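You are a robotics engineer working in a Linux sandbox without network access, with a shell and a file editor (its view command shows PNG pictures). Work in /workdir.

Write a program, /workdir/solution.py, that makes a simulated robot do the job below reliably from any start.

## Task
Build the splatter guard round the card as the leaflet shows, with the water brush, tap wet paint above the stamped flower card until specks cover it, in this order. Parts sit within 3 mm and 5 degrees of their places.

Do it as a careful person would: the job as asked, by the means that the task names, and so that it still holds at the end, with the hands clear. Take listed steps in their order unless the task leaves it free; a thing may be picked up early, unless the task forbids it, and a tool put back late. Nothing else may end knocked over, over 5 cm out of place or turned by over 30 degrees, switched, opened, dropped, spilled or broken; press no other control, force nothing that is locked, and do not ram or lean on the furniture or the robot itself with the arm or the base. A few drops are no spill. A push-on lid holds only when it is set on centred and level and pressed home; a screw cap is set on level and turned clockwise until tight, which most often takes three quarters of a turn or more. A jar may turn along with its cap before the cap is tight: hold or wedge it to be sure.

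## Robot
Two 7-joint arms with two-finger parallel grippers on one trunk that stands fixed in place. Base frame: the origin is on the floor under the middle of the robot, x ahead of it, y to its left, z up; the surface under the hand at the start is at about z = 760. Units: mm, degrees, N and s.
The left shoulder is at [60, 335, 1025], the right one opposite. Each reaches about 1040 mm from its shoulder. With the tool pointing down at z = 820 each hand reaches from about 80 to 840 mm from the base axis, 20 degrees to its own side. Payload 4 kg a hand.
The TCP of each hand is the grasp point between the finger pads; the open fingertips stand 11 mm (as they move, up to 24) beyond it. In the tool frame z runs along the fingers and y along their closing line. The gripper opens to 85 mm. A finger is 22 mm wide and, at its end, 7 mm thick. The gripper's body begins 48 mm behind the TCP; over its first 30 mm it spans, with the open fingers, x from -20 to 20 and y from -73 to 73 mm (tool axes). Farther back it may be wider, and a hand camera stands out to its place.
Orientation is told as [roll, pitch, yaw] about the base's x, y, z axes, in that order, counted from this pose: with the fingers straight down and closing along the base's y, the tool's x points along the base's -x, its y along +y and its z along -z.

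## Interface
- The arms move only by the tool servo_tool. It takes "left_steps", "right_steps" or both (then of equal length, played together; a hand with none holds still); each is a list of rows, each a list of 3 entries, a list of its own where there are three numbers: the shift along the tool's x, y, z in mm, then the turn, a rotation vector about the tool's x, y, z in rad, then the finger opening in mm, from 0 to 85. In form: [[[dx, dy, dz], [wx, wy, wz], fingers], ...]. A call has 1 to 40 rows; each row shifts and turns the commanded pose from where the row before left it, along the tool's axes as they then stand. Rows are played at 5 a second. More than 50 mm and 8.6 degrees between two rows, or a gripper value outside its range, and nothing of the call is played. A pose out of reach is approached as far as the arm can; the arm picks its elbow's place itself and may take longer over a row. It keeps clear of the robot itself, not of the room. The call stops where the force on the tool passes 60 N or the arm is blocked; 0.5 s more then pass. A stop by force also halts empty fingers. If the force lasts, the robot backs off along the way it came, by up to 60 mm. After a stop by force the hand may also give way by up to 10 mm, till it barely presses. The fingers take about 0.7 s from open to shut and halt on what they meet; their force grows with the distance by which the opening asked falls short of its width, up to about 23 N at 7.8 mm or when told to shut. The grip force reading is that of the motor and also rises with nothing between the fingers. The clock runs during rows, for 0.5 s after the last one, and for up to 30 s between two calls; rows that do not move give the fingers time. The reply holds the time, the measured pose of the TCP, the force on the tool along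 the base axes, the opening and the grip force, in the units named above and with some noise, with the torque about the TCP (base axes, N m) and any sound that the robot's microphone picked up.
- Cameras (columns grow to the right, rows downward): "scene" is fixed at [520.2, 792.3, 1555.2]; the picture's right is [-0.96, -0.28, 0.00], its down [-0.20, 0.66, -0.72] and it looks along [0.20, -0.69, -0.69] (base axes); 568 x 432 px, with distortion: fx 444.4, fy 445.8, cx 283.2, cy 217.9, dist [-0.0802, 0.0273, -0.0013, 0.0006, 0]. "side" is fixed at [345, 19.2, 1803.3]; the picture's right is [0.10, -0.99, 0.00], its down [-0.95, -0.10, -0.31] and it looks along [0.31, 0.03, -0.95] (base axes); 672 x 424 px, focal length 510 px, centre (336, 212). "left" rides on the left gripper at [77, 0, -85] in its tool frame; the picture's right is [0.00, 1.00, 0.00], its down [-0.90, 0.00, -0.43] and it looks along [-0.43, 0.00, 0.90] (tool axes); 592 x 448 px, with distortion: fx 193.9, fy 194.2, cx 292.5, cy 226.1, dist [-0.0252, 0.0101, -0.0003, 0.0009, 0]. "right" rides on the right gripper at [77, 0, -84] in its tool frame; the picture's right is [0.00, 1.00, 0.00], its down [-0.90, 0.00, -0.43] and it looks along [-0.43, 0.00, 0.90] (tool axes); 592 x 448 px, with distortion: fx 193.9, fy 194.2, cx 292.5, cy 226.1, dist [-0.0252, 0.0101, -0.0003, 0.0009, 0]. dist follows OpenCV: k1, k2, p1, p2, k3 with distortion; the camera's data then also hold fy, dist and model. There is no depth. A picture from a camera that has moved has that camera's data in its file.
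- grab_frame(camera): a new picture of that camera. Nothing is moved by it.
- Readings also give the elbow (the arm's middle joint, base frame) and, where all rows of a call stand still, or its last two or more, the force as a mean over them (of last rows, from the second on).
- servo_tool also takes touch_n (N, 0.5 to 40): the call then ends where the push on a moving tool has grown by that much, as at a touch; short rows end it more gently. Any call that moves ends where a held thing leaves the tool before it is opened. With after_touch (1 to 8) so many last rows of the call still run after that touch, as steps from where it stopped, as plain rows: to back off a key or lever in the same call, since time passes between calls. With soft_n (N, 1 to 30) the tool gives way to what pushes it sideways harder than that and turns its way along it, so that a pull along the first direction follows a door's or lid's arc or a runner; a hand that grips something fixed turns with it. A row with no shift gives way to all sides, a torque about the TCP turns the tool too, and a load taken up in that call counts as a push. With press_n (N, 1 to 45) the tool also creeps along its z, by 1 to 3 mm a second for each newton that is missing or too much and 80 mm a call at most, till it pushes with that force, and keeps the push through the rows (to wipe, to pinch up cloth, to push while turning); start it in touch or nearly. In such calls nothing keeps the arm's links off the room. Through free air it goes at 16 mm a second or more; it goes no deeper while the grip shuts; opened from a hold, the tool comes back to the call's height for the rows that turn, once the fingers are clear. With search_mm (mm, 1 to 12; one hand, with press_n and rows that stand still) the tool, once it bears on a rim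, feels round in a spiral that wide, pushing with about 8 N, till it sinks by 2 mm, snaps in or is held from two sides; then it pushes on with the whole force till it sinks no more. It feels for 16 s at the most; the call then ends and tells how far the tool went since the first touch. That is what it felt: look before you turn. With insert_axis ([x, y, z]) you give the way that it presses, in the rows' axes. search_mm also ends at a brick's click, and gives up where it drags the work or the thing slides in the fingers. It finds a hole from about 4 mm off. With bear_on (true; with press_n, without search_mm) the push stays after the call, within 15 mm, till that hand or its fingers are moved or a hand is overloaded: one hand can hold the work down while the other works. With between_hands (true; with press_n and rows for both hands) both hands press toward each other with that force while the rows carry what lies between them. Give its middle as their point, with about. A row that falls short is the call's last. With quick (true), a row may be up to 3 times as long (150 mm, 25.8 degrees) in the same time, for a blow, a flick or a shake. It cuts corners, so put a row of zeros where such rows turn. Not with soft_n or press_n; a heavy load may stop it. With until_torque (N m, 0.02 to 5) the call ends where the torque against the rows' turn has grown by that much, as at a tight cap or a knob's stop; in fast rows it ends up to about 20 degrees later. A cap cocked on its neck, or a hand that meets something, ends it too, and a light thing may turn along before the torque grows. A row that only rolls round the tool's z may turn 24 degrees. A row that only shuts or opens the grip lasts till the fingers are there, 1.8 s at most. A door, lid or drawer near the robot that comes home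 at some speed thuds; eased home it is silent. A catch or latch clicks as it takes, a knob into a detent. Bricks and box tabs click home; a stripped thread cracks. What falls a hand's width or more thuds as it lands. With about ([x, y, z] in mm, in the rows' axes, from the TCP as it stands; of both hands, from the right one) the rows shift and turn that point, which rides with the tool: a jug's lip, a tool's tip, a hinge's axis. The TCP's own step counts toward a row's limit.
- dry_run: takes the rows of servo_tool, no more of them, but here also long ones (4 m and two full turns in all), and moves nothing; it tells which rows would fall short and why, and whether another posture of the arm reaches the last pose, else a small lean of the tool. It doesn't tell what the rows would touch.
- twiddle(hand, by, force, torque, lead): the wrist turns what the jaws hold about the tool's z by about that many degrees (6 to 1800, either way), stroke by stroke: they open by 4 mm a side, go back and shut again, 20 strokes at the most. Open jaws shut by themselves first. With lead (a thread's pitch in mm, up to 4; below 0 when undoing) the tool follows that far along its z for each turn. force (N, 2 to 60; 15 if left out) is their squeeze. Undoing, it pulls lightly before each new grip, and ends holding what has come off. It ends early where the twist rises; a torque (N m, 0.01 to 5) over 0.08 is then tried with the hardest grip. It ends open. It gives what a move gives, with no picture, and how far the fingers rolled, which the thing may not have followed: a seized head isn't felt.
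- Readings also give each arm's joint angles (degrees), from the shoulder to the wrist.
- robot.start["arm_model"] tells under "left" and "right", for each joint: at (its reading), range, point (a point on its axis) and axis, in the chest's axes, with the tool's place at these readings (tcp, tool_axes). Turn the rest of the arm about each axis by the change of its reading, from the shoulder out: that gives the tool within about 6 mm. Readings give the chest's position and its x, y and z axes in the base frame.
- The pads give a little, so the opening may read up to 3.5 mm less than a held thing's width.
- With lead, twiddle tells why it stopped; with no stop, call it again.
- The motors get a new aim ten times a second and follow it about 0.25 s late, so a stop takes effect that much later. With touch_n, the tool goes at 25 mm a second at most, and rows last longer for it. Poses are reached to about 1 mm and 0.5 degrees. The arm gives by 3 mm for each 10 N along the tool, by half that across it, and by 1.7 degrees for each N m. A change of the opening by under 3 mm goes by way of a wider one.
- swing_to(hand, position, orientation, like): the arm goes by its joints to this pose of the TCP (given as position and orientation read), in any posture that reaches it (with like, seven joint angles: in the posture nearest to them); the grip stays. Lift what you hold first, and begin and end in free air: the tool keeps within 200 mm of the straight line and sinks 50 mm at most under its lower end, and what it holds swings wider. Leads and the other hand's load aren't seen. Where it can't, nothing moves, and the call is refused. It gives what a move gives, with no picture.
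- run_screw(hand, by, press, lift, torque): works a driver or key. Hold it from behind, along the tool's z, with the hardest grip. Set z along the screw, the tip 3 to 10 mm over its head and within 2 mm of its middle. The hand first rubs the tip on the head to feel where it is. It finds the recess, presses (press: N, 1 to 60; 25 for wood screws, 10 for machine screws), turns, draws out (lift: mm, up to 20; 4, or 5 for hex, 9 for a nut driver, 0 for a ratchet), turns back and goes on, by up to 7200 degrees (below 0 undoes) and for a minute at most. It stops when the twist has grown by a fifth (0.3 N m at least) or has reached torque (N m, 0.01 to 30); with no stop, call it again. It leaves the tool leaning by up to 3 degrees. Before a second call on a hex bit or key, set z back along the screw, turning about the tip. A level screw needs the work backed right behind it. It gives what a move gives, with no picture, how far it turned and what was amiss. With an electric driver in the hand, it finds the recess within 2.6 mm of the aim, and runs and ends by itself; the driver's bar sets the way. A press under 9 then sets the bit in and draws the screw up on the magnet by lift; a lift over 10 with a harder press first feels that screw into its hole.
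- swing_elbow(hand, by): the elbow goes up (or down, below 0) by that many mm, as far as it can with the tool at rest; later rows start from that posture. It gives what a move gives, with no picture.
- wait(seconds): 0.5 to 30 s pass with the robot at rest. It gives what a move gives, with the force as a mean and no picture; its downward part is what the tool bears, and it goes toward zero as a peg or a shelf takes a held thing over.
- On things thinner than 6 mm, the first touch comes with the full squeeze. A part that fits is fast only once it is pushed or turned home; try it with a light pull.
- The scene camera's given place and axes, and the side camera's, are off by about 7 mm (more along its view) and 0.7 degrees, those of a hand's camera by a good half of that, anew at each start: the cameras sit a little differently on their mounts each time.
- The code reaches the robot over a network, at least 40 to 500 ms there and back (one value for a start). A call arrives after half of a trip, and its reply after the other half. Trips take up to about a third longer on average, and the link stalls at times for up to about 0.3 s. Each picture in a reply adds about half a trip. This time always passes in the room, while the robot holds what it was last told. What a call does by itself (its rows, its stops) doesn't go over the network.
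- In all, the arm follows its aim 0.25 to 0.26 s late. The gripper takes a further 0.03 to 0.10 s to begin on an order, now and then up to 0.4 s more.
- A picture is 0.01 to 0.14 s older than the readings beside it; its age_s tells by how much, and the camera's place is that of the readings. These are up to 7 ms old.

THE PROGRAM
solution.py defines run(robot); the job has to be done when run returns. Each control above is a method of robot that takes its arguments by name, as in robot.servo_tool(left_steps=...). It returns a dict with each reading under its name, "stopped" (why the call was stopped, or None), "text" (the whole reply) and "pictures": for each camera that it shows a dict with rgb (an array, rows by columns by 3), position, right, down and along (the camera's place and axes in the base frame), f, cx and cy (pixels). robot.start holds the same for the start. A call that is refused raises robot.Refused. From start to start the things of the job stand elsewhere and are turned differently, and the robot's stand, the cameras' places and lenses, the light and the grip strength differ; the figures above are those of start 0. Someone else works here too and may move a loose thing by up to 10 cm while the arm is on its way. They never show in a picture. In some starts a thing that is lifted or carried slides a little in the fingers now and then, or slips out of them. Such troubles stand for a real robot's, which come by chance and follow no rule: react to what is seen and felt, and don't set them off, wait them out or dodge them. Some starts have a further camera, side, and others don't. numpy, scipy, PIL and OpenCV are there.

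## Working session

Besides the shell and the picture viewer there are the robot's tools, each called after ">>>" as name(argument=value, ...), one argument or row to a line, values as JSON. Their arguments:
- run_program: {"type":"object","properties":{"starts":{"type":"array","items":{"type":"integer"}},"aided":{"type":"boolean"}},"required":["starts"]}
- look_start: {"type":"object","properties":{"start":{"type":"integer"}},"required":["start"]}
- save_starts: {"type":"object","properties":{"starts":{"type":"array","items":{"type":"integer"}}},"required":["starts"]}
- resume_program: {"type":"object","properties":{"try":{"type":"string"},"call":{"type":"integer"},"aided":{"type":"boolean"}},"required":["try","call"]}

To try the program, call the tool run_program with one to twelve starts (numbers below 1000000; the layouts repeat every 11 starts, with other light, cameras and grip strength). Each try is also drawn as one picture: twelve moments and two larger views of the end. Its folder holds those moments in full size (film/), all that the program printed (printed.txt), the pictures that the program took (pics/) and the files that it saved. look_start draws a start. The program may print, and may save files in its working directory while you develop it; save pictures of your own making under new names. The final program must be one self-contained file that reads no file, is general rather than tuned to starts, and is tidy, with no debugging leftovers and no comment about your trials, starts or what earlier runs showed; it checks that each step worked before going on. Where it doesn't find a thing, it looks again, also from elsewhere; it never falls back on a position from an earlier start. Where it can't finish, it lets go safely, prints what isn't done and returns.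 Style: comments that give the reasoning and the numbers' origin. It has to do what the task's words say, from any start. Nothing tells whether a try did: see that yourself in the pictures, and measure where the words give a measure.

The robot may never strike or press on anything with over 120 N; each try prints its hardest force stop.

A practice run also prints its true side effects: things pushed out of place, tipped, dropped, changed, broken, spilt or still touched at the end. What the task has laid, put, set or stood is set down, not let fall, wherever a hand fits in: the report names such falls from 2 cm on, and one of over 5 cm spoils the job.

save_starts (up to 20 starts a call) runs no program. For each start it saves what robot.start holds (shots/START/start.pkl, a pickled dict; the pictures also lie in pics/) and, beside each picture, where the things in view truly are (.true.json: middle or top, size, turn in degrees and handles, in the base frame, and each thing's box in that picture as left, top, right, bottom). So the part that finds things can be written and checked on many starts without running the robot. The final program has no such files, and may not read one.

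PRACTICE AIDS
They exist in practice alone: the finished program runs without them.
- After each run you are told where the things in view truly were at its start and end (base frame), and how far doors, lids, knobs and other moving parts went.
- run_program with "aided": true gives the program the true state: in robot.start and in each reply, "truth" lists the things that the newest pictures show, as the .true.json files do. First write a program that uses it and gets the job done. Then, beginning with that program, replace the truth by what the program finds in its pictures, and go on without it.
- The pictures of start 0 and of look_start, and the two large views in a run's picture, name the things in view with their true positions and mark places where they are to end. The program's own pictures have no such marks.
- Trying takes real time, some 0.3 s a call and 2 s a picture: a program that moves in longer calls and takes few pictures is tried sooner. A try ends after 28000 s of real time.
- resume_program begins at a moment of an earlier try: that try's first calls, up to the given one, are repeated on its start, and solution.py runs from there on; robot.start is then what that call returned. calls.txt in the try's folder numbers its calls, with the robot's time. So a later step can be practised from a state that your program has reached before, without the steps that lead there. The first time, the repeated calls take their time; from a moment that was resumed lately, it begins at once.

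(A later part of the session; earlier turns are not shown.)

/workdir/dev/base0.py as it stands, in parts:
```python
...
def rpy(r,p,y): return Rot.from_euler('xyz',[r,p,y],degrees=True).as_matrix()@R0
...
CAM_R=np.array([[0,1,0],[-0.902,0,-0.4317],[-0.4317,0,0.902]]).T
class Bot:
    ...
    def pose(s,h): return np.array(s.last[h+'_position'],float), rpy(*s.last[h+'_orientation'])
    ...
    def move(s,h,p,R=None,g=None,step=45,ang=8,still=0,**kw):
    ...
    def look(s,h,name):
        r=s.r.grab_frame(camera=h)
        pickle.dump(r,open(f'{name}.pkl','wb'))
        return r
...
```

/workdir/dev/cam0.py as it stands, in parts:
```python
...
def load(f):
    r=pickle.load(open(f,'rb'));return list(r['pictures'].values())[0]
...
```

View /workdir/view/a.png

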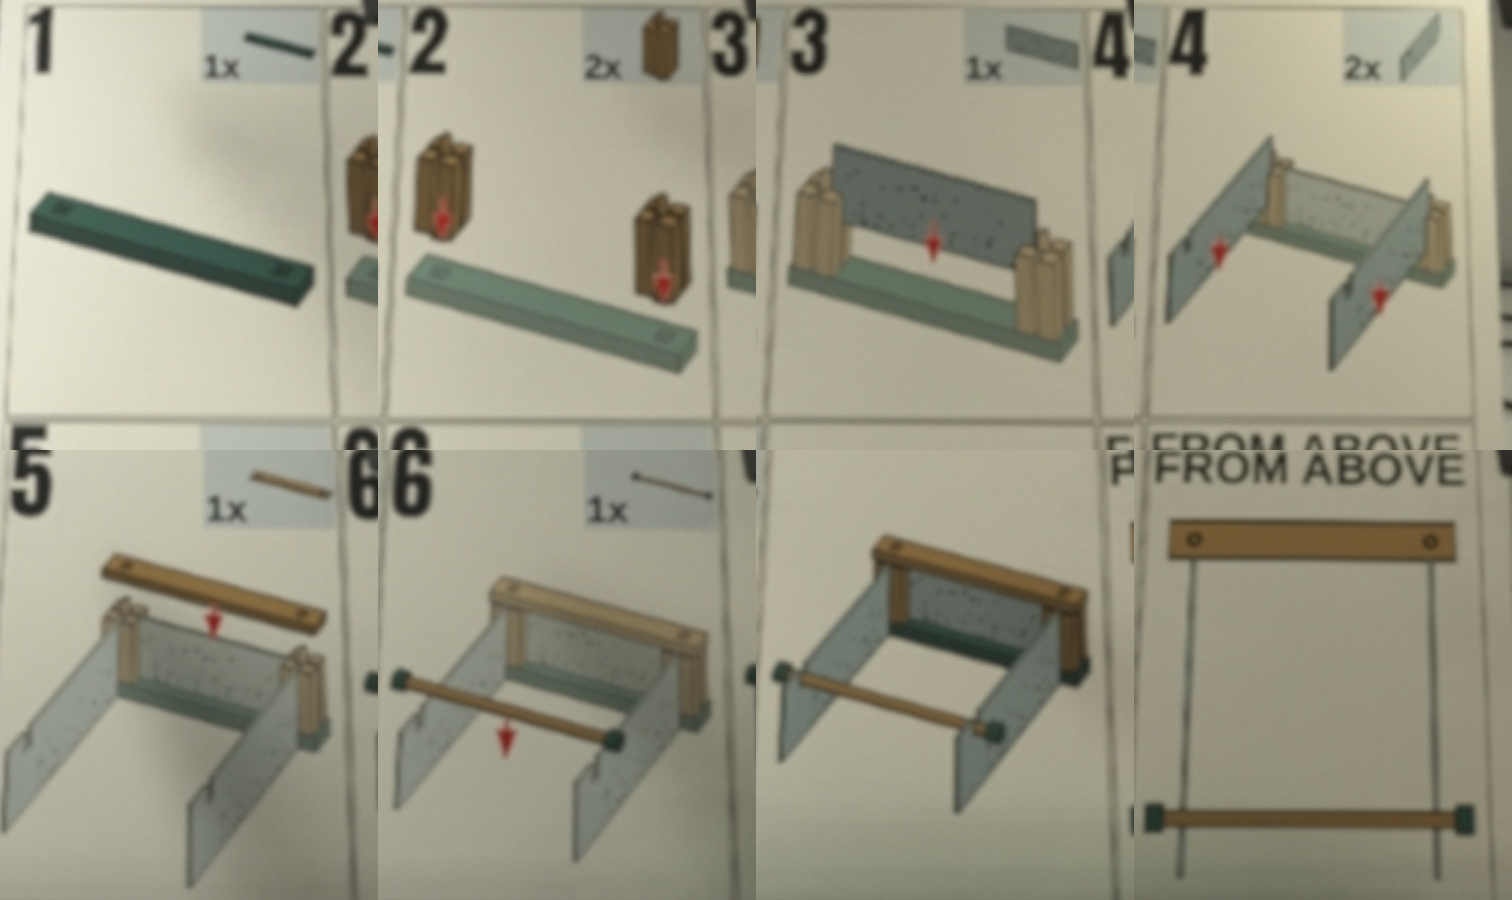

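View /workdir/view/b.png

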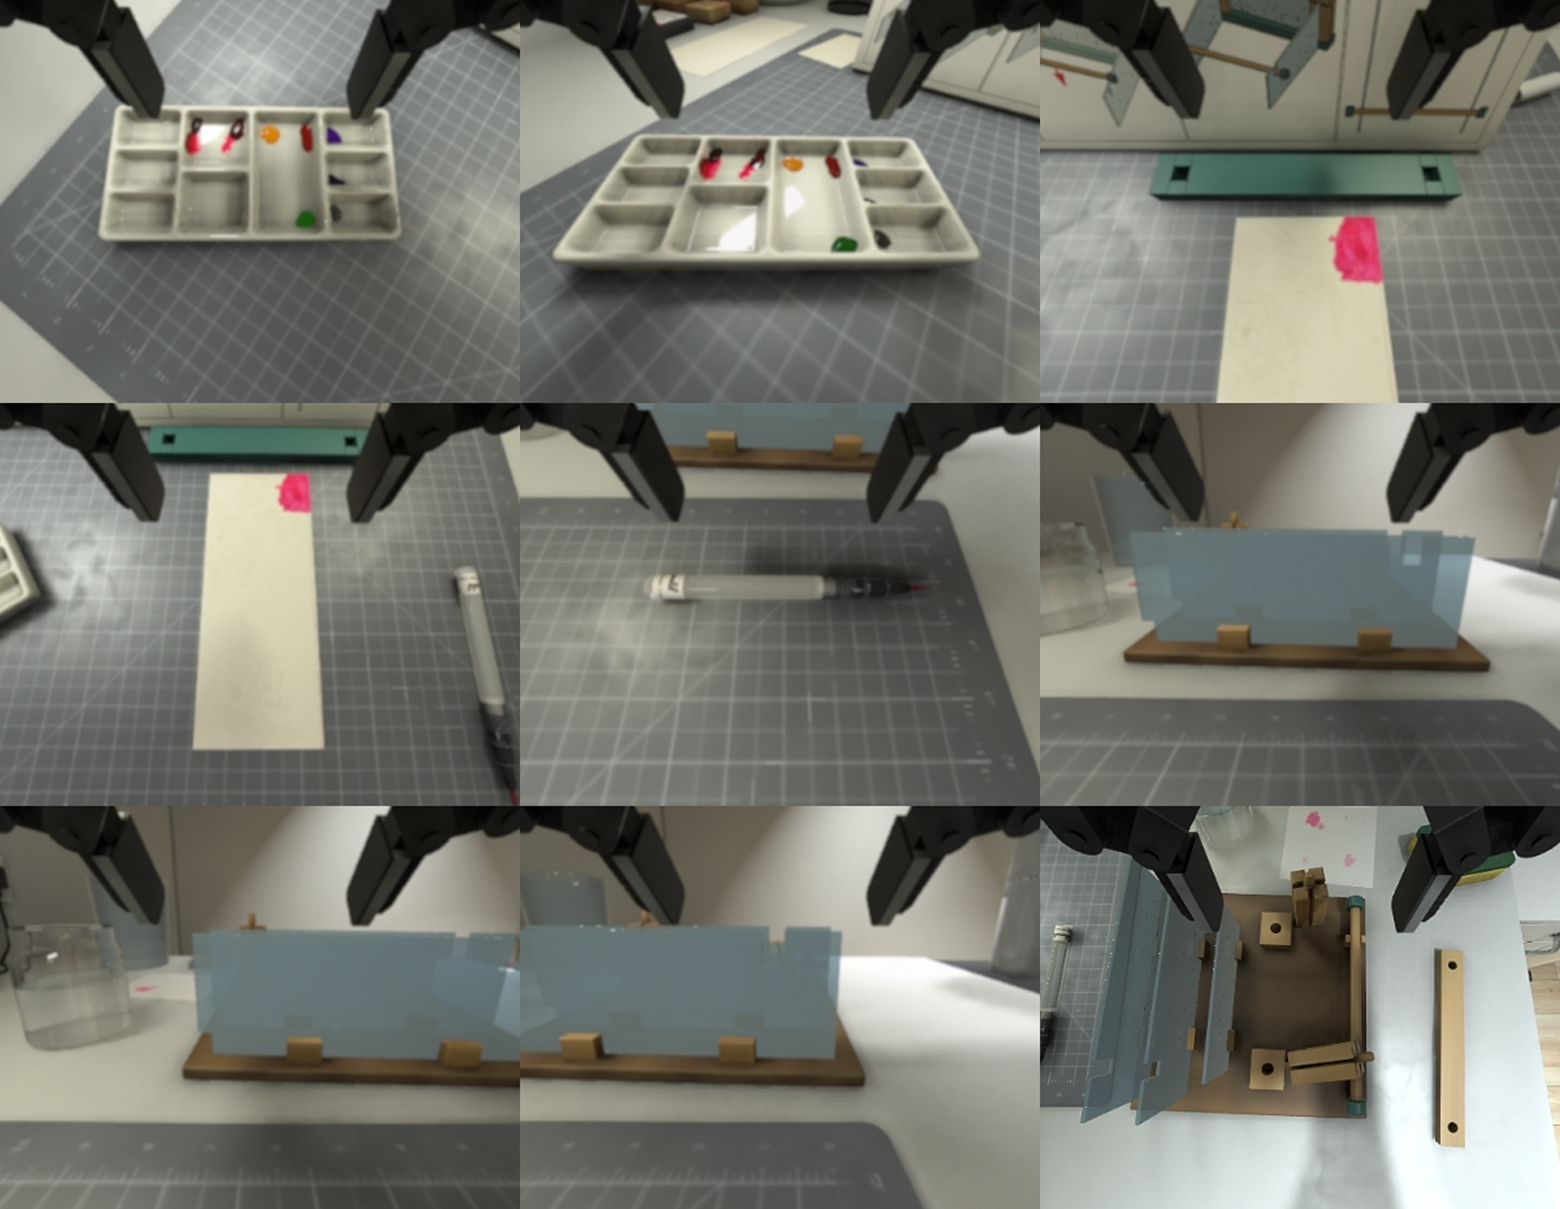

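View /workdir/view/c.png

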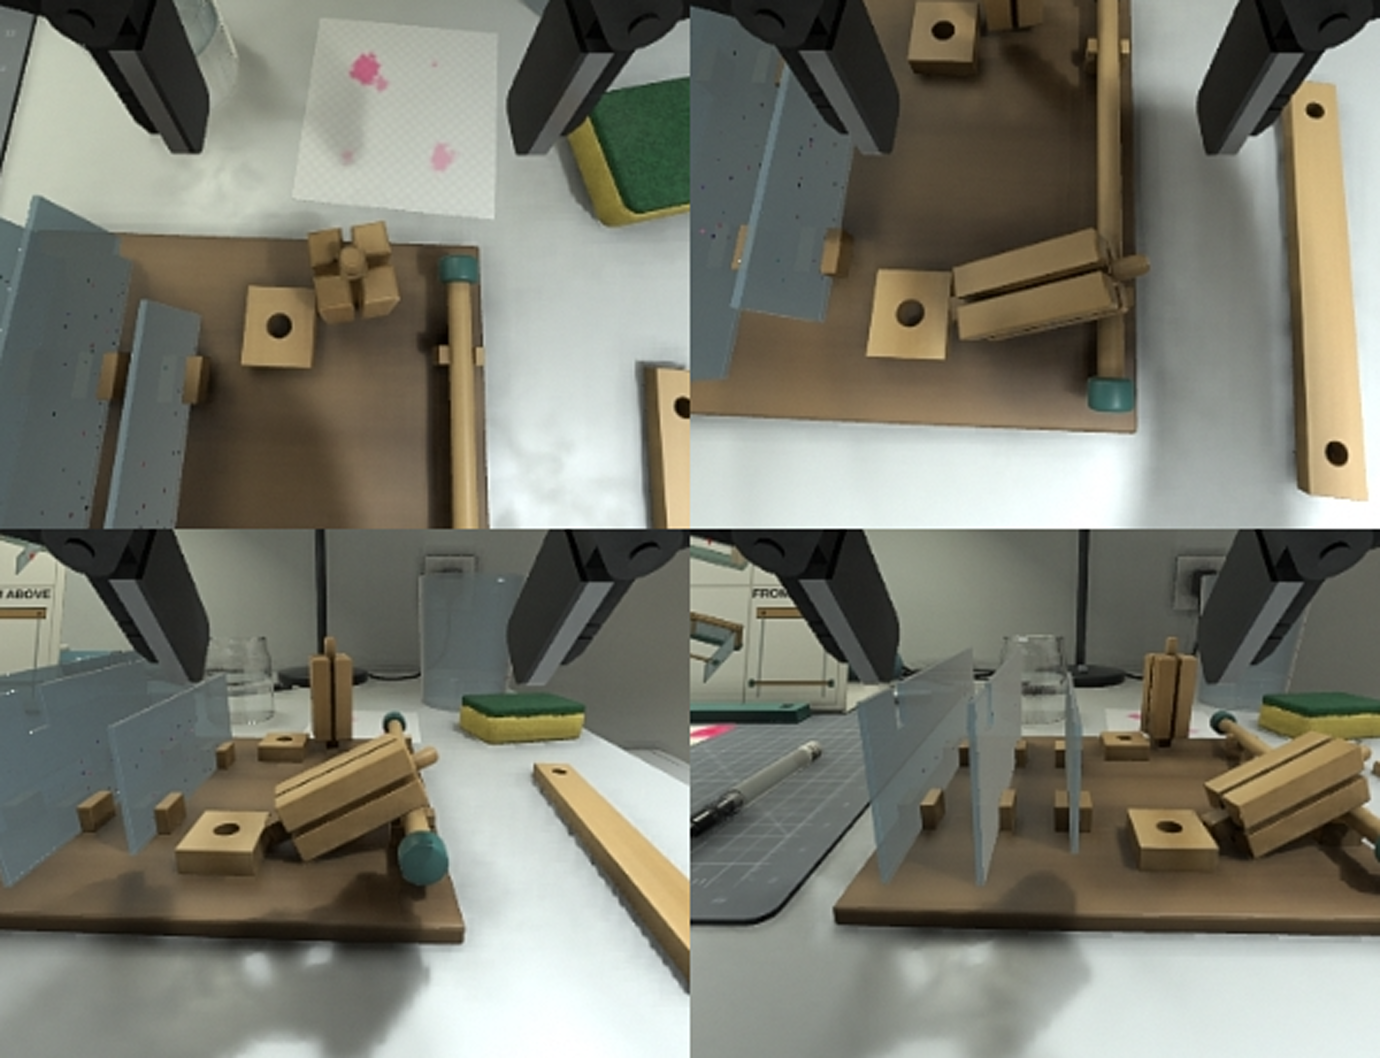

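>>> save_starts(
  starts=[11,12,13,14,15,16,17,18,19,20,21,22,33,44,55,66,24,35,46,57],
)

```text
shots/11: start.pkl, pics/000_scene.true.json, pics/000_right.true.json, pics/000_left.true.json, pics/000_side.true.json
shots/12: start.pkl, pics/000_scene.true.json, pics/000_right.true.json, pics/000_left.true.json, pics/000_side.true.json
shots/13: start.pkl, pics/000_scene.true.json, pics/000_right.true.json, pics/000_left.true.json, pics/000_side.true.json
shots/14: start.pkl, pics/000_scene.true.json, pics/000_right.true.json, pics/000_left.true.json, pics/000_side.true.json
shots/15: start.pkl, pics/000_scene.true.json, pics/000_right.true.json, pics/000_left.true.json, pics/000_side.true.json
shots/16: start.pkl, pics/000_scene.true.json, pics/000_right.true.json, pics/000_left.true.json, pics/000_side.true.json
shots/17: start.pkl, pics/000_scene.true.json, pics/000_right.true.json, pics/000_left.true.json, pics/000_side.true.json
shots/18: start.pkl, pics/000_scene.true.json, pics/000_right.true.json, pics/000_left.true.json, pics/000_side.true.json
shots/19: start.pkl, pics/000_scene.true.json, pics/000_right.true.json, pics/000_left.true.json, pics/000_side.true.json
shots/20: start.pkl, pics/000_scene.true.json, pics/000_right.true.json, pics/000_left.true.json, pics/000_side.true.json
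shots/21: start.pkl, pics/000_scene.true.json, pics/000_right.true.json, pics/000_left.true.json, pics/000_side.true.json
shots/22: start.pkl, pics/000_scene.true.json, pics/000_right.true.json, pics/000_left.true.json, pics/000_side.true.json
shots/33: start.pkl, pics/000_scene.true.json, pics/000_right.true.json, pics/000_left.true.json, pics/000_side.true.json
shots/44: start.pkl, pics/000_scene.true.json, pics/000_right.true.json, pics/000_left.true.json, pics/000_side.true.json
shots/55: start.pkl, pics/000_scene.true.json, pics/000_right.true.json, pics/000_left.true.json, pics/000_side.true.json
shots/66: start.pkl, pics/000_scene.true.json, pics/000_right.true.json, pics/000_left.true.json, pics/000_side.true.json
shots/24: start.pkl, pics/000_scene.true.json, pics/000_right.true.json, pics/000_left.true.json, pics/000_side.true.json
shots/35: start.pkl, pics/000_scene.true.json, pics/000_right.true.json, pics/000_left.true.json, pics/000_side.true.json
shots/46: start.pkl, pics/000_scene.true.json, pics/000_right.true.json, pics/000_left.true.json, pics/000_side.true.json
shots/57: start.pkl, pics/000_scene.true.json, pics/000_right.true.json, pics/000_left.true.json, pics/000_side.true.json
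```

```bash
cd /workdir; python3 - <<'E'
import json,glob,pickle,numpy as np,sys
sys.path.insert(0,'dev')
from base0 import *
ss=sorted([int(d.split('/')[1]) for d in glob.glob('shots/*')],key=lambda s:(s%11,s))
for s in ss:
    T=json.load(open(f'shots/{s}/pics/000_scene.true.json'))['things']
    st=pickle.load(open(f'shots/{s}/start.pkl','rb'))
    card=[t['centre'][:2] for t in T if 'card' in t['name']]
    o=[]
    for h in('left','right'):
        p=st['pictures'][h];R=rpy(*st[h+'_orientation'])
        o.append(np.round(R.T@(p['position']-st[h+'_position']),1))
    print(s,card,[t['centre'][:2] for t in T if 'post' in t['name']][:1],np.round(st['left_position']),np.round(st['right_position']),len(st['pictures']),*o,p['f'],p['rgb'].shape[:2])
E
pip list 2>/dev/null | head -50; which gcc g++
```

```text
0 [[743.0, 278.0]] [[617.0, -103.0]] [ 490.  236. 1040.] [ 480. -254. 1027.] 4 [ 76.9   0.  -84.5] [ 76.5   0.6 -86.3] 193.9 (448, 592)
11 [[743.0, 278.0]] [[617.0, -103.0]] [ 440.  135. 1063.] [ 482. -251. 1069.] 4 [ 77.1  -0.1 -84.4] [ 77.   -0.5 -86. ] 193.9 (448, 592)
22 [[743.0, 278.0]] [[617.0, -103.0]] [ 426.  172. 1059.] [ 466. -279. 1023.] 4 [ 76.7   0.5 -84.7] [ 76.4  -0.1 -85.7] 193.9 (448, 592)
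33 [[743.0, 278.0]] [[617.0, -103.0]] [ 493.  228. 1052.] [ 414. -199. 1073.] 4 [ 76.8  -0.1 -84.6] [ 76.4   0.3 -86. ] 193.9 (448, 592)
44 [[743.0, 278.0]] [[617.0, -103.0]] [ 418.  190. 1091.] [ 496. -223. 1052.] 4 [ 76.6   0.  -84.4] [ 76.7  -0.5 -85.9] 193.9 (448, 592)
55 [[743.0, 279.0]] [[617.0, -103.0]] [ 445.  115. 1089.] [ 427. -170. 1084.] 4 [ 76.7  -0.1 -84.5] [ 76.4  -0.1 -85.7] 193.9 (448, 592)
66 [[743.0, 278.0]] [[617.0, -103.0]] [ 516.  169. 1026.] [ 472. -269. 1019.] 4 [ 76.7   0.4 -84.4] [ 76.7   0.6 -86.1] 193.9 (448, 592)
1 [[643.0, 278.0]] [[741.0, -101.0]] [ 443.  124. 1060.] [ 502. -209. 1004.] 4 [ 76.7  -0.1 -84.4] [ 76.1   0.  -85.9] 193.9 (448, 592)
12 [[643.0, 278.0]] [[741.0, -101.0]] [ 516.  170. 1003.] [ 504. -205. 1047.] 4 [ 76.8  -0.2 -84.4] [ 76.6  -0.6 -85.6] 193.9 (448, 592)
2 [[693.0, 178.0]] [[470.0, -250.0]] [ 454.   77. 1046.] [ 488. -349. 1002.] 4 [ 77.1   0.2 -84.3] [ 76.8   0.3 -85.8] 193.9 (448, 592)
13 [[693.0, 178.0]] [[470.0, -250.0]] [ 443.  122. 1044.] [ 530. -411. 1027.] 4 [ 76.8  -0.2 -84.5] [ 76.9  -0.9 -86. ] 193.9 (448, 592)
24 [[693.0, 178.0]] [[470.0, -250.0]] [ 450.   91. 1043.] [ 467. -278. 1055.] 4 [ 76.7   0.1 -84.5] [ 76.9  -0.4 -85.8] 193.9 (448, 592)
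35 [[693.0, 178.0]] [[470.0, -250.0]] [ 443.  124. 1100.] [ 445. -313. 1092.] 4 [ 76.9   0.2 -84.2] [ 76.8  -0.4 -86. ] 193.9 (448, 592)
46 [[693.0, 179.0]] [[470.0, -250.0]] [ 523.  149. 1003.] [ 488. -394. 1049.] 4 [ 76.7   0.  -84.4] [ 76.7   0.2 -85.7] 193.9 (448, 592)
57 [[693.0, 178.0]] [[470.0, -250.0]] [ 443.  125. 1108.] [ 456. -296. 1040.] 4 [ 77.1   0.  -84.3] [ 76.8   0.4 -85.7] 193.9 (448, 592)
3 [[643.0, 178.0]] [[653.0, -344.0]] [ 455.   68. 1073.] [ 455. -297. 1026.] 4 [ 77.1   0.  -84.7] [ 76.1  -0.2 -86.2] 193.9 (448, 592)
14 [[643.0, 179.0]] [[653.0, -344.0]] [ 448.  105. 1032.] [ 464. -422. 1083.] 4 [ 76.9  -0.1 -84.5] [ 76.9  -0.6 -86.1] 193.9 (448, 592)
4 [[693.0, 228.0]] [[552.0, -289.0]] [ 456.   60. 1022.] [ 493. -346. 1005.] 4 [ 76.9   0.2 -84.3] [ 76.    0.6 -85.7] 193.9 (448, 592)
15 [[693.0, 228.0]] [[552.0, -289.0]] [ 448.  102. 1062.] [ 464. -283. 1064.] 4 [ 76.9   0.  -84.4] [ 77.4  -0.2 -86.2] 193.9 (448, 592)
5 [[643.0, 228.0]] [[562.0, -167.0]] [ 534.  105. 1012.] [ 400. -227. 1094.] 4 [ 77.   -0.1 -84.4] [ 76.7   0.4 -85.9] 193.9 (448, 592)
16 [[643.0, 228.0]] [[562.0, -167.0]] [ 505.  201. 1030.] [ 515. -356. 1019.] 4 [ 76.8   0.  -84.5] [ 76.1   0.3 -86.2] 193.9 (448, 592)
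6 [[643.0, 228.0]] [[547.0, -291.0]] [ 450.   96. 1056.] [ 452. -302. 1107.] 4 [ 76.8  -0.2 -84.6] [ 76.8  -0.6 -86.1] 193.9 (448, 592)
17 [[643.0, 228.0]] [[547.0, -291.0]] [ 437.  143. 1087.] [ 499. -360. 1054.] 4 [ 76.7   0.1 -84.2] [ 76.3  -0.5 -86.1] 193.9 (448, 592)
7 [[693.0, 179.0]] [[561.0, -348.0]] [ 454.   73. 1056.] [ 496. -384. 1032.] 4 [ 76.5   0.2 -84.6] [ 77.1  -0.2 -85.5] 193.9 (448, 592)
18 [[693.0, 179.0]] [[561.0, -348.0]] [ 446.  114. 1047.] [ 485. -325. 1038.] 4 [ 76.9   0.1 -84.2] [ 77.4   0.4 -85.7] 193.9 (448, 592)
8 [[643.0, 278.0]] [[520.0, -170.0]] [ 494.  227. 1051.] [ 403. -222. 1106.] 4 [ 76.8   0.2 -84.4] [ 76.8   0.6 -86. ] 193.9 (448, 592)
19 [[643.0, 278.0]] [[520.0, -170.0]] [ 495.  225. 1060.] [ 476. -263. 1046.] 4 [ 76.9   0.1 -84.5] [ 76.5   0.5 -85.6] 193.9 (448, 592)
9 [[643.0, 178.0]] [[622.0, -355.0]] [ 536.   88. 1015.] [ 487. -343. 1079.] 4 [ 78.    0.3 -83.9] [ 76.3  -0.4 -85.9] 193.9 (448, 592)
20 [[643.0, 178.0]] [[622.0, -355.0]] [ 543.   25. 1081.] [ 432. -330. 1108.] 4 [ 76.5   0.4 -84.5] [ 76.2   0.2 -85.9] 193.9 (448, 592)
10 [[643.0, 228.0]] [[500.0, -216.0]] [ 450.   97. 1060.] [ 450. -305. 1091.] 4 [ 76.7   0.  -84.4] [ 77.1  -0.5 -85.9] 193.9 (448, 592)
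21 [[643.0, 228.0]] [[500.0, -216.0]] [ 448.  104. 1099.] [ 492. -232. 1023.] 4 [ 76.7   0.1 -84.6] [ 77.5  -0.  -85.9] 193.9 (448, 592)which: no gcc in (/usr/local/sbin:/usr/local/bin:/usr/sbin:/usr/bin:/sbin:/bin)
which: no g++ in (/usr/local/sbin:/usr/local/bin:/usr/sbin:/usr/bin:/sbin:/bin)
```

```bash
cd /workdir; cat dev/base0.py > solution.py; cat >> solution.py <<'E'
import time,os
def run(robot):
    b=Bot(robot)
    print(os.getcwd(),os.cpu_count())
    t0=time.time()
    Z=[0,0,0]
    def show(tag,r,h='left'):
        b.last=r
        print(tag,r['t'],r[h+'_position'],r[h+'_orientation'],r[h+'_force'],r[h+'_gripper_width'],r[h+'_joint angles'],r['stopped'],round(time.time()-t0,1))
    def cam(h='left'):
        p=robot.grab_frame(camera=h)['pictures'][h];P,R=b.pose(h)
        print('   cam',p['position'],np.round(R.T@(p['position']-P),2),np.round(Rot.from_matrix((R@CAM_R).T@np.array([p['right'],p['down'],p['along']]).T).as_rotvec(degrees=True),2),round(time.time()-t0,1))
    show('start',robot.start)
    for i in range(2): show('wait',robot.wait(seconds=0.5));cam()
    for d in ([0,20,0],[0,-20,0],[-20,0,0],[20,0,0],[0,0,20],[0,0,-20]):
        show(f'mv{d}',robot.servo_tool(left_steps=[[d,Z,85]]*5))
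        show('  still',robot.servo_tool(left_steps=[[Z,Z,85]]*2))
        show('  wait',robot.wait(seconds=1))
    cam()
    for d in ([0,.3,0],)*3+([0,-.3,0],)*3:
        show(f'mv{d}',robot.servo_tool(left_steps=[[d,Z,85],[Z,Z,85]]))
    r=robot.dry_run(left_steps=[[[-600,0,0],Z,85]]);print(r['text'],[k for k in r])
    r=robot.dry_run(left_steps=[[[-60,0,0],Z,85]]);print(r['text'],[k for k in r])
    r=robot.dry_run(left_steps=[[[0,0,0],[0,0,-1.5],85]]);print(r['text'],[k for k in r])
    show('swing',robot.swing_to(hand='left',position=[450,100,950],orientation=[0,0,-90]));cam()
    show('swing',robot.swing_to(hand='right',position=[450,-90,1040],orientation=[0,-115.5,90]),'right');cam('right')
    for g in (85,59,28,13,0):
        show('g',robot.servo_tool(left_steps=[[Z,Z,g]]*2)); pickle.dump(b.last,open(f'read{g}.pkl','wb'));b.look('right',f'g{g}')
    show('swing',robot.swing_to(hand='left',position=[450,100,950],orientation=[0,0,180]));b.look('right','gside');pickle.dump(b.last,open(f'readside.pkl','wb'))
    show('swing',robot.swing_to(hand='right',position=[400,-300,1040],orientation=[0,0,180]),'right')
    show('swing',robot.swing_to(hand='left',position=[765,400,860],orientation=[0,40,180]))
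    b.grip['left']=0
    b.move('left',[765,400,790]);show('dn',b.last)
    b.look('left','push0')
    b.move('left',[765,380,790],step=2,touch_n=8);show('push',b.last);print(b.last['text'])
    print([t for t in b.look('left','push1')['truth'] if 'rail' in t['name']])
    b.move('left',[765,400,860])
E
```

```text
(no output)
```

>>> run_program(
  starts=[8],
  aided=true,
)

```text
start 8: the program crashed; ended at 49 s after 35 calls; force stops 0; side effects: none; picture: runs/005_start8/film.png
truly, at the start (base frame, mm): grooved post middle [520.0, -170.0, 795.0], turned 9.0 degrees; long guard panel middle [590.0, 1.0, 805.0], turned -2.0 degrees; grooved post middle [669.0, -153.0, 810.0], turned 10.0 degrees; long guard panel middle [589.0, -37.0, 805.0], turned -2.0 degrees; short guard panel middle [583.0, -75.0, 798.0], turned -2.0 degrees; wooden guard brace middle [536.0, -299.0, 765.0], turned -6.0 degrees; wooden tapping rod middle [579.0, -199.0, 786.0], turned -92.0 degrees; water brush middle [610.0, 116.0, 770.0], turned 90.0 degrees; stamped flower card middle [643.0, 278.0, 763.0], its own corners [[535.0, 322.0, 763.0], [536.0, 233.0, 763.0], [752.0, 235.0, 763.0], [751.0, 323.0, 763.0]], 100% lying open; water brush head middle [540.0, 116.0, 770.0], turned 90.0 degrees; cutting mat middle [701.0, 350.0, 761.0], turned -90.0 degrees; green guard rail middle [776.0, 279.0, 770.0], turned -90.0 degrees; small project board middle [582.0, -99.0, 773.0], turned -92.0 degrees; porcelain palette middle [620.0, 535.0, 771.0], turned -55.0 degrees; splatter guard leaflet middle [884.0, 360.0, 902.0], turned -90.0 degrees
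truly, at the end (base frame, mm): grooved post middle [520.0, -170.0, 795.0], turned 9.0 degrees; long guard panel middle [590.0, 1.0, 805.0], turned -2.0 degrees; grooved post middle [669.0, -153.0, 810.0], turned 10.0 degrees; long guard panel middle [589.0, -37.0, 805.0], turned -2.0 degrees; short guard panel middle [583.0, -75.0, 798.0], turned -2.0 degrees; wooden guard brace middle [536.0, -299.0, 765.0], turned -6.0 degrees; wooden tapping rod middle [579.0, -199.0, 786.0], turned -92.0 degrees; water brush middle [610.0, 116.0, 770.0], turned 90.0 degrees; stamped flower card middle [643.0, 278.0, 763.0], its own corners [[535.0, 322.0, 763.0], [536.0, 233.0, 763.0], [752.0, 235.0, 763.0], [751.0, 323.0, 763.0]], 100% lying open; water brush head middle [540.0, 116.0, 770.0], turned 90.0 degrees; small project board middle [582.0, -99.0, 773.0], turned -92.0 degrees; cutting mat middle [701.0, 350.0, 761.0], turned -90.0 degrees; rinse jar middle [800.0, -50.0, 801.0], turned -90.0 degrees; green guard rail middle [776.0, 279.0, 770.0], turned -90.0 degrees; brush cover middle [856.0, 94.0, 771.0], turned 20.0 degrees
truly, parts that move: black lamp head turns from 0 (shut) to 35 (open) degrees: -0 at the start, -0 to -0 on the way, -0 at the end
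3.9, 227.0, 1051.1] [0.0, 0.0, 0.0] [0.1, -0.1, -0.8] 85.0 [-9.6, 22.7, -34.2, 81.3, 12.7, 79.9, 155.2] None 22.9
  wait 28.1 [493.9, 227.0, 1051.2] [0.0, 0.0, 0.0] [0.3, 0.3, -0.7] 85.0 [-9.6, 22.7, -34.2, 81.3, 12.7, 79.9, 155.2] None 23.8
   cam [ 417.3  227.3 1135.4] [ 76.6   0.3 -84.2] [0.07 0.1  0.16] 25.0
mv[0, 0.3, 0] 29.3 [493.9, 227.1, 1051.2] [0.0, 0.0, 0.0] [0.0, 0.3, -0.6] 85.0 [-9.6, 22.7, -34.2, 81.3, 12.7, 79.9, 155.2] None 25.8
mv[0, 0.3, 0] 30.3 [493.9, 227.0, 1051.2] [0.0, 0.0, 0.0] [-0.2, 0.6, -0.2] 85.0 [-9.6, 22.7, -34.2, 81.3, 12.7, 79.9, 155.2] None 26.6
mv[0, 0.3, 0] 31.3 [494.4, 228.0, 1051.2] [0.0, 0.0, 0.0] [-0.6, -0.4, 0.0] 85.0 [-9.7, 22.7, -34.2, 81.3, 12.7, 79.9, 155.4] None 27.3
mv[0, -0.3, 0] 32.4 [493.9, 227.0, 1051.1] [0.0, 0.0, 0.0] [-0.2, -0.2, 0.3] 85.0 [-9.6, 22.7, -34.2, 81.3, 12.7, 79.9, 155.2] None 28.0
mv[0, -0.3, 0] 33.4 [493.9, 227.1, 1051.1] [0.0, 0.0, 0.0] [0.1, -0.1, 0.9] 85.0 [-9.6, 22.7, -34.2, 81.3, 12.7, 79.9, 155.2] None 28.6
mv[0, -0.3, 0] 34.4 [493.9, 227.1, 1051.1] [0.0, 0.0, 0.0] [0.2, 1.2, -0.4] 85.0 [-9.6, 22.7, -34.2, 81.3, 12.7, 79.9, 155.2] None 29.7
left hand would fall short: row 1 (row 1: joint 4, 6 at its end (1 is at the shoulder); short by 388.0 mm and 0.0 degrees; no clear posture reaches the last pose from here) ['stopped', 'text', 'left hand would fall short', 'truth', 'pictures']
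every row is in reach ['stopped', 'text', 'every row is in reach', 'truth', 'pictures']
every row is in reach ['stopped', 'text', 'every row is in reach', 'truth', 'pictures']
swing 48.3 [449.8, 100.4, 949.8] [-0.1, -0.2, -89.9] [0.1, 0.0, 0.2] 85.0 [60.8, 29.2, 46.3, 94.7, -22.9, 66.0, -98.7] None 39.3
   cam [ 450.   177.4 1033.7] [ 76.71   0.19 -84.17] [ 0.28 -0.04  0.11] 40.4
Traceback (most recent call last):
  File "solution.py", line 63, in run
    show('swing',robot.swing_to(hand='right',position=[450,-90,1040],orientation=[0,-115.5,90]),'right');cam('right')
                 ~~~~~~~~~~~~~~^^^^^^^^^^^^^^^^^^^^^^^^^^^^^^^^^^^^^^^^^^^^^^^^^^^^^^^^^^^^^^^^
Refused: it found no way there; nothing moved
```

```bash
cd /workdir; head -24 runs/005_start8/printed.txt | cut -c1-150; tail -5 runs/005_start8/calls.txt
```

```text
/workdir/runs/005_start8 2
start 0.0 [493.8, 227.1, 1051.3] [0.0, 0.0, 0.0] [-0.1, -0.5, -1.0] 85.0 [-8.5, 22.3, -32.4, 81.4, 11.9, 79.8, 155.9] None 0.0
wait 1.1 [493.8, 227.2, 1051.3] [0.0, 0.0, 0.0] [-0.1, 0.2, -0.7] 85.0 [-8.5, 22.3, -32.4, 81.4, 11.9, 79.8, 155.9] None 0.7
   cam [ 416.9  227.3 1135.7] [ 76.9   0.1 -84.4] [0.07 0.1  0.15] 2.5
wait 2.4 [493.8, 227.3, 1051.3] [0.0, 0.0, 0.0] [-0.8, 0.1, 0.8] 85.0 [-8.5, 22.3, -32.4, 81.4, 11.9, 79.8, 155.9] None 3.3
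   cam [ 416.9  227.3 1135.7] [ 76.9   0.  -84.4] [0.08 0.1  0.16] 4.2
mv[0, 20, 0] 4.2 [493.9, 327.3, 1051.1] [-0.1, 0.0, 0.0] [1.2, -0.7, -0.1] 85.0 [-21.4, 20.3, -30.9, 83.7, 10.4, 78.8, 170.0] None 5.3
  still 5.2 [493.3, 326.9, 1051.1] [0.0, 0.0, 0.0] [0.0, 0.3, -0.7] 85.0 [-21.3, 20.3, -30.9, 83.8, 10.5, 78.8, 169.9] None 6.0
  wait 6.8 [493.3, 326.9, 1051.1] [0.0, 0.0, 0.0] [0.0, -0.1, -0.5] 85.0 [-21.3, 20.3, -30.9, 83.8, 10.5, 78.8, 169.9] None 7.4
mv[0, -20, 0] 8.4 [493.6, 226.3, 1051.3] [0.1, 0.0, 0.0] [0.3, -0.5, -0.1] 85.0 [-8.6, 22.4, -32.8, 81.4, 12.2, 79.8, 155.5] None 8.7
  still 9.5 [493.6, 226.3, 1051.0] [0.0, 0.0, 0.0] [0.2, -0.7, -0.2] 85.0 [-8.7, 22.4, -32.9, 81.5, 12.1, 79.7, 155.7] None 9.6
  wait 11.1 [493.6, 226.3, 1051.0] [0.0, 0.0, 0.0] [-0.3, -0.7, -0.1] 85.0 [-8.7, 22.4, -32.9, 81.5, 12.1, 79.7, 155.7] None 10.7
mv[-20, 0, 0] 12.7 [593.3, 227.2, 1051.4] [0.0, 0.2, 0.0] [-0.1, -0.3, -0.8] 85.0 [-3.5, 36.3, -30.3, 59.0, 17.3, 88.9, 157.9] None 12.2
  still 13.7 [593.4, 227.3, 1051.4] [0.0, 0.0, 0.0] [-0.6, 0.4, -0.9] 85.0 [-3.6, 36.1, -30.3, 59.2, 17.3, 88.6, 157.9] None 13.0
  wait 15.3 [593.4, 227.3, 1051.4] [0.0, 0.0, 0.0] [-0.7, 0.7, 0.5] 85.0 [-3.6, 36.1, -30.3, 59.2, 17.3, 88.6, 157.9] None 14.0
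mv[20, 0, 0] 16.9 [493.2, 227.6, 1050.9] [0.0, -0.2, 0.0] [-0.1, -0.2, -0.5] 85.0 [-9.3, 22.3, -33.6, 81.6, 12.4, 79.6, 155.5] None 15.4
  still 18.0 [493.5, 227.5, 1050.6] [0.0, 0.0, 0.0] [-0.7, -0.2, 0.2] 85.0 [-9.3, 22.5, -33.5, 81.5, 12.4, 79.7, 155.6] None 16.5
  wait 19.6 [493.5, 227.5, 1050.7] [0.0, 0.0, 0.0] [0.0, 0.1, -0.9] 85.0 [-9.3, 22.5, -33.5, 81.5, 12.4, 79.7, 155.6] None 17.5
mv[0, 0, 20] 21.2 [494.5, 227.1, 950.6] [0.0, 0.1, 0.0] [0.8, 0.8, 0.1] 85.0 [-8.5, 27.6, -32.2, 93.7, 16.0, 63.5, 152.1] None 18.8
  still 22.2 [494.5, 227.2, 951.0] [0.0, 0.0, 0.0] [0.4, 0.0, 0.1] 85.0 [-8.6, 27.5, -32.2, 93.7, 16.0, 63.4, 152.1] None 19.6
  wait 23.8 [494.5, 227.2, 951.0] [0.0, 0.0, 0.0] [0.1, -0.3, 0.4] 85.0 [-8.6, 27.5, -32.2, 93.7, 16.0, 63.4, 152.1] None 20.9
mv[0, 0, -20] 25.5 [493.8, 226.9, 1051.4] [0.0, -0.1, 0.0] [0.3, -0.5, -0.3] 85.0 [-9.6, 22.6, -34.2, 81.4, 12.7, 79.8, 155.3] None 22.2
  still 26.5 [493.9, 227.0, 1051.1] [0.0, 0.0, 0.0] [0.1, -0.1, -0.8] 85.0 [-9.6, 22.7, -34.2, 81.3, 12.7, 79.9, 155.2] None 22.9
  wait 28.1 [493.9, 227.0, 1051.2] [0.0, 0.0, 0.0] [0.3, 0.3, -0.7] 85.0 [-9.6, 22.7, -34.2, 81.3, 12.7, 79.9, 155.2] None 23.8
30 34.5 s dry_run
31 34.6 s dry_run
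32 34.7 s dry_run
33 48.3 s swing_to
34 48.4 s grab_frame
```

```bash
cd /workdir; mkdir -p src; cat > src/10_geom.py <<'E'
import itertools

import cv2
import numpy as np
from scipy import ndimage, optimize
from scipy.spatial.transform import Rotation

# ---------------------------------------------------------------- geometry
# Lengths are mm, angles degrees, poses 4 x 4 matrices in the base frame.

X, Y, Z = np.eye(3)


class Trouble(Exception):
    """A step did not work out; the text tells which."""


def unit(v):
    v = np.asarray(v, float)
    return v / np.maximum(np.linalg.norm(v, axis=-1, keepdims=True), 1e-12)


def pose(place=(0, 0, 0), axes=None):
    T = np.eye(4)
    T[:3, 3] = place
    if axes is not None:
        T[:3, :3] = axes
    return T


def shift(x=0.0, y=0.0, z=0.0):
    return pose((x, y, z))


def turn(axis, degrees):
    return pose(axes=Rotation.from_rotvec(unit(axis) * np.radians(degrees)).as_matrix())


def level(x, y, z, yaw):
    return shift(x, y, z) @ turn(Z, yaw)


def nudge(v):
    """The small motion with shift v[:3] and rotation vector v[3:] (degrees)."""
    return pose(v[:3], Rotation.from_rotvec(np.radians(v[3:6])).as_matrix())


def as_nudge(T):
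    return np.r_[T[:3, 3], np.degrees(Rotation.from_matrix(T[:3, :3]).as_rotvec())]


def inv(T):
    return pose(-T[:3, :3].T @ T[:3, 3], T[:3, :3].T)


def apply(T, points):
    return np.asarray(points, float) @ T[:3, :3].T + T[:3, 3]


def heading(v):
    return np.degrees(np.arctan2(v[1], v[0]))


def bearing(degrees):
    return np.array([np.cos(np.radians(degrees)), np.sin(np.radians(degrees)), 0.0])


def wrap(degrees, period=360.0):
    return (degrees + period / 2) % period - period / 2


def angle(a, b):
    return np.degrees(np.arccos(np.clip(unit(a) @ unit(b), -1, 1)))


def apart(A, B):
    """Distance and angle between two poses."""
    v = as_nudge(inv(A) @ B)
    return np.linalg.norm(v[:3]), np.linalg.norm(v[3:])


# A tool pose is told by its lean from straight down and its twist about the
# upright. Twist 0 has the camera on the far side, which is the middle of the
# last joint's range; moves that keep the twist continuous never wind it up.
DOWN = pose(axes=np.diag([1.0, -1.0, -1.0]))


def leaning(place, lean, twist):
    return shift(*place) @ nudge(np.r_[0, 0, 0, lean[0], lean[1], 0]) @ turn(Z, twist) @ DOWN


def tool(place, tilt=0.0, toward=0.0, twist=0.0):
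    """The pose whose fingers point `tilt` off straight down, to the heading `toward`."""
    return leaning(place, tilt * bearing(toward - 90), twist)


def lean_and_twist(T):
    lean = unit(np.cross(-Z, T[:3, 2])) * angle(-Z, T[:3, 2])
    upright = Rotation.from_rotvec(-np.radians(lean)).apply(T[:3, 0].copy())
    return lean[:2], heading(upright)


def jaws(place, along, closing):
    """The tool pose with the fingers along one direction, closing along another."""
    z = unit(along)
    y = unit(closing - z * (z @ closing))
    return pose(place, np.column_stack([np.cross(y, z), y, z]))

E
cat > dev/mot1.py <<'E'
import pickle,time
SHOULDER = {"left": np.array([60.0, 332.0, 1025.0]), "right": np.array([60.0, -332.0, 1025.0])}
ZERO = np.diag([-1.0, 1.0, -1.0])
CAMERA = pose([76.8, 0, -85], np.array([[0, 1, 0], [-0.902, 0, -0.4317], [-0.4317, 0, 0.902]]).T)
class Arms:
    def __init__(s, robot):
        s.robot = robot; s.last = robot.start
        s.aim = {h: s.measured(h) for h in SHOULDER}
        s.grip = {h: float(min(85,s.last[h+'_gripper_width'])) for h in SHOULDER}
        s.twist = {h: s.natural(h, s.aim[h]) for h in SHOULDER}
    def measured(s, h):
        return pose(s.last[h + "_position"], Rotation.from_euler("xyz", s.last[h + "_orientation"], degrees=True).as_matrix() @ ZERO)
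    def natural(s, h, T):
        mid = heading(T[:3, 3] - 310 * T[:3, 2] - SHOULDER[h]) + (-20 if h == "left" else 20)
        return mid + wrap(lean_and_twist(T)[1] - mid)
    def rows(s, h, way, step=45, ang=8.0):
        T, tw, g = s.aim[h], s.twist[h], s.grip[h]; rows = []
        for w in way:
            if np.ndim(w) == 0:
                if w is not None: g = float(w)
                rows.append([[0, 0, 0], [0, 0, 0], g]); continue
            l0, t0 = lean_and_twist(T); t0 = tw + wrap(t0 - tw)
            l1, t1 = lean_and_twist(w)
            t1 = t0 + wrap(t1 - t0) if abs(wrap(t1 - t0)) < 12 else s.natural(h, w)
            n = int(max(1, np.ceil(np.linalg.norm(w[:3, 3] - T[:3, 3]) / step), np.ceil(np.hypot(np.linalg.norm(l1 - l0), t1 - t0) / ang)))
            while True:
                P = [T] + [leaning(T[:3, 3] + f * (w[:3, 3] - T[:3, 3]), l0 + f * (l1 - l0), t0 + f * (t1 - t0)) for f in np.arange(1, n + 1) / n]
                D = np.array([as_nudge(inv(a) @ b) for a, b in zip(P, P[1:])])
                if np.linalg.norm(D[:, 3:], axis=1).max() <= ang + .3: break
                n += 1
            rows += [[d[:3].tolist(), np.radians(d[3:]).tolist(), g] for d in D]
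            T, tw = w, t1
        return rows, T, tw, g
    def go(s, left=None, right=None, step=45, ang=8.0, **kw):
        plan = {h: s.rows(h, w, step, ang) for h, w in (("left", left), ("right", right)) if w}
        n = max(len(p[0]) for p in plan.values())
        for h, p in plan.items():
            p[0].extend([[[0, 0, 0], [0, 0, 0], p[3]]] * (n - len(p[0])))
            s.aim[h], s.twist[h], s.grip[h] = p[1:]
        for i in range(0, n, 40):
            s.last = s.robot.servo_tool(**{h + "_steps": p[0][i:i + 40] for h, p in plan.items()}, **kw)
            if s.last["stopped"]: break
        for h in plan:
            e = apart(s.aim[h], s.measured(h))
            print('go', h, s.last['t'], n, s.last[h+'_position'], np.round(e, 1), s.last['stopped'], np.round(s.last[h + '_joint angles']).astype(int), s.last[h+'_force'], s.last[h+'_gripper_width'],s.last[h+'_finger_force'], {k:v for k,v in s.last.items() if not k.startswith(('left_','right_','chest','left joints','right joints')) and k not in('text','t','stopped','truth','pictures')})
            if s.last["stopped"] or e[0] > 6 or e[1] > 3 or 'press_n' in kw: s.aim[h] = s.measured(h)
        return s.last
    def look(s, h, name):
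        r = s.robot.grab_frame(camera=h); r['read'] = {k: v for k, v in s.last.items() if k != 'pictures'}
        pickle.dump(r, open(f'{name}.pkl', 'wb')); return r
def viewing(target, dist, tilt=0, toward=0, twist=0):
    T = tool((0, 0, 0), tilt, toward, twist); C = T @ CAMERA
    return shift(*(np.array(target, float) - dist * C[:3, 2] - C[:3, 3])) @ T
def overhead(target, dist, twist, off=0):
    return viewing(target, dist, 25.5-off, twist, twist)
E
cat src/10_geom.py dev/mot1.py > solution.py; cat >> solution.py <<'E'
def run(robot):
    a=Arms(robot); S=[None,None]
    L=[600,260,763];R=[560,-120,770]
    for i,(tw,off,d) in enumerate([(180,15,330),(90,20,300),(0,0,300),(0,-25,260),(-60,25,280)]):
        a.go(left=[overhead(L,d,-tw,off)]+S,right=[overhead(R,d,tw,off)]+S)
        a.look('left',f'cl{i}');a.look('right',f'cr{i}')
    a.go(left=[tool([450,100,900],0,0,-90)]+S,right=[viewing([450,100,960],260,85,90,90)]+S)
    for g in (85,59,28,13,0):
        a.go(left=[g,g,g]);a.look('right',f'g{g}');a.look('left',f'gl{g}')
    a.go(left=[tool([450,100,900],0,0,0)]+S);a.look('right','gside')
    a.go(left=[tool([450,100,800],0,0,0)]+S);a.look('right','gside2')
    a.go(left=[tool([450,100,900],0,0,0),tool([768,400,860],40),tool([768,400,785],40)]+S,right=[tool([450,-250,1000])])
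    a.look('left','push0')
    a.go(left=[tool([768,378,785],40)],step=2,touch_n=8)
    print([t for t in a.look('left','push1')['truth'] if 'rail' in t['name']])
    a.go(left=[tool([760,400,860],40)])
E
```

```text
(no output)
```

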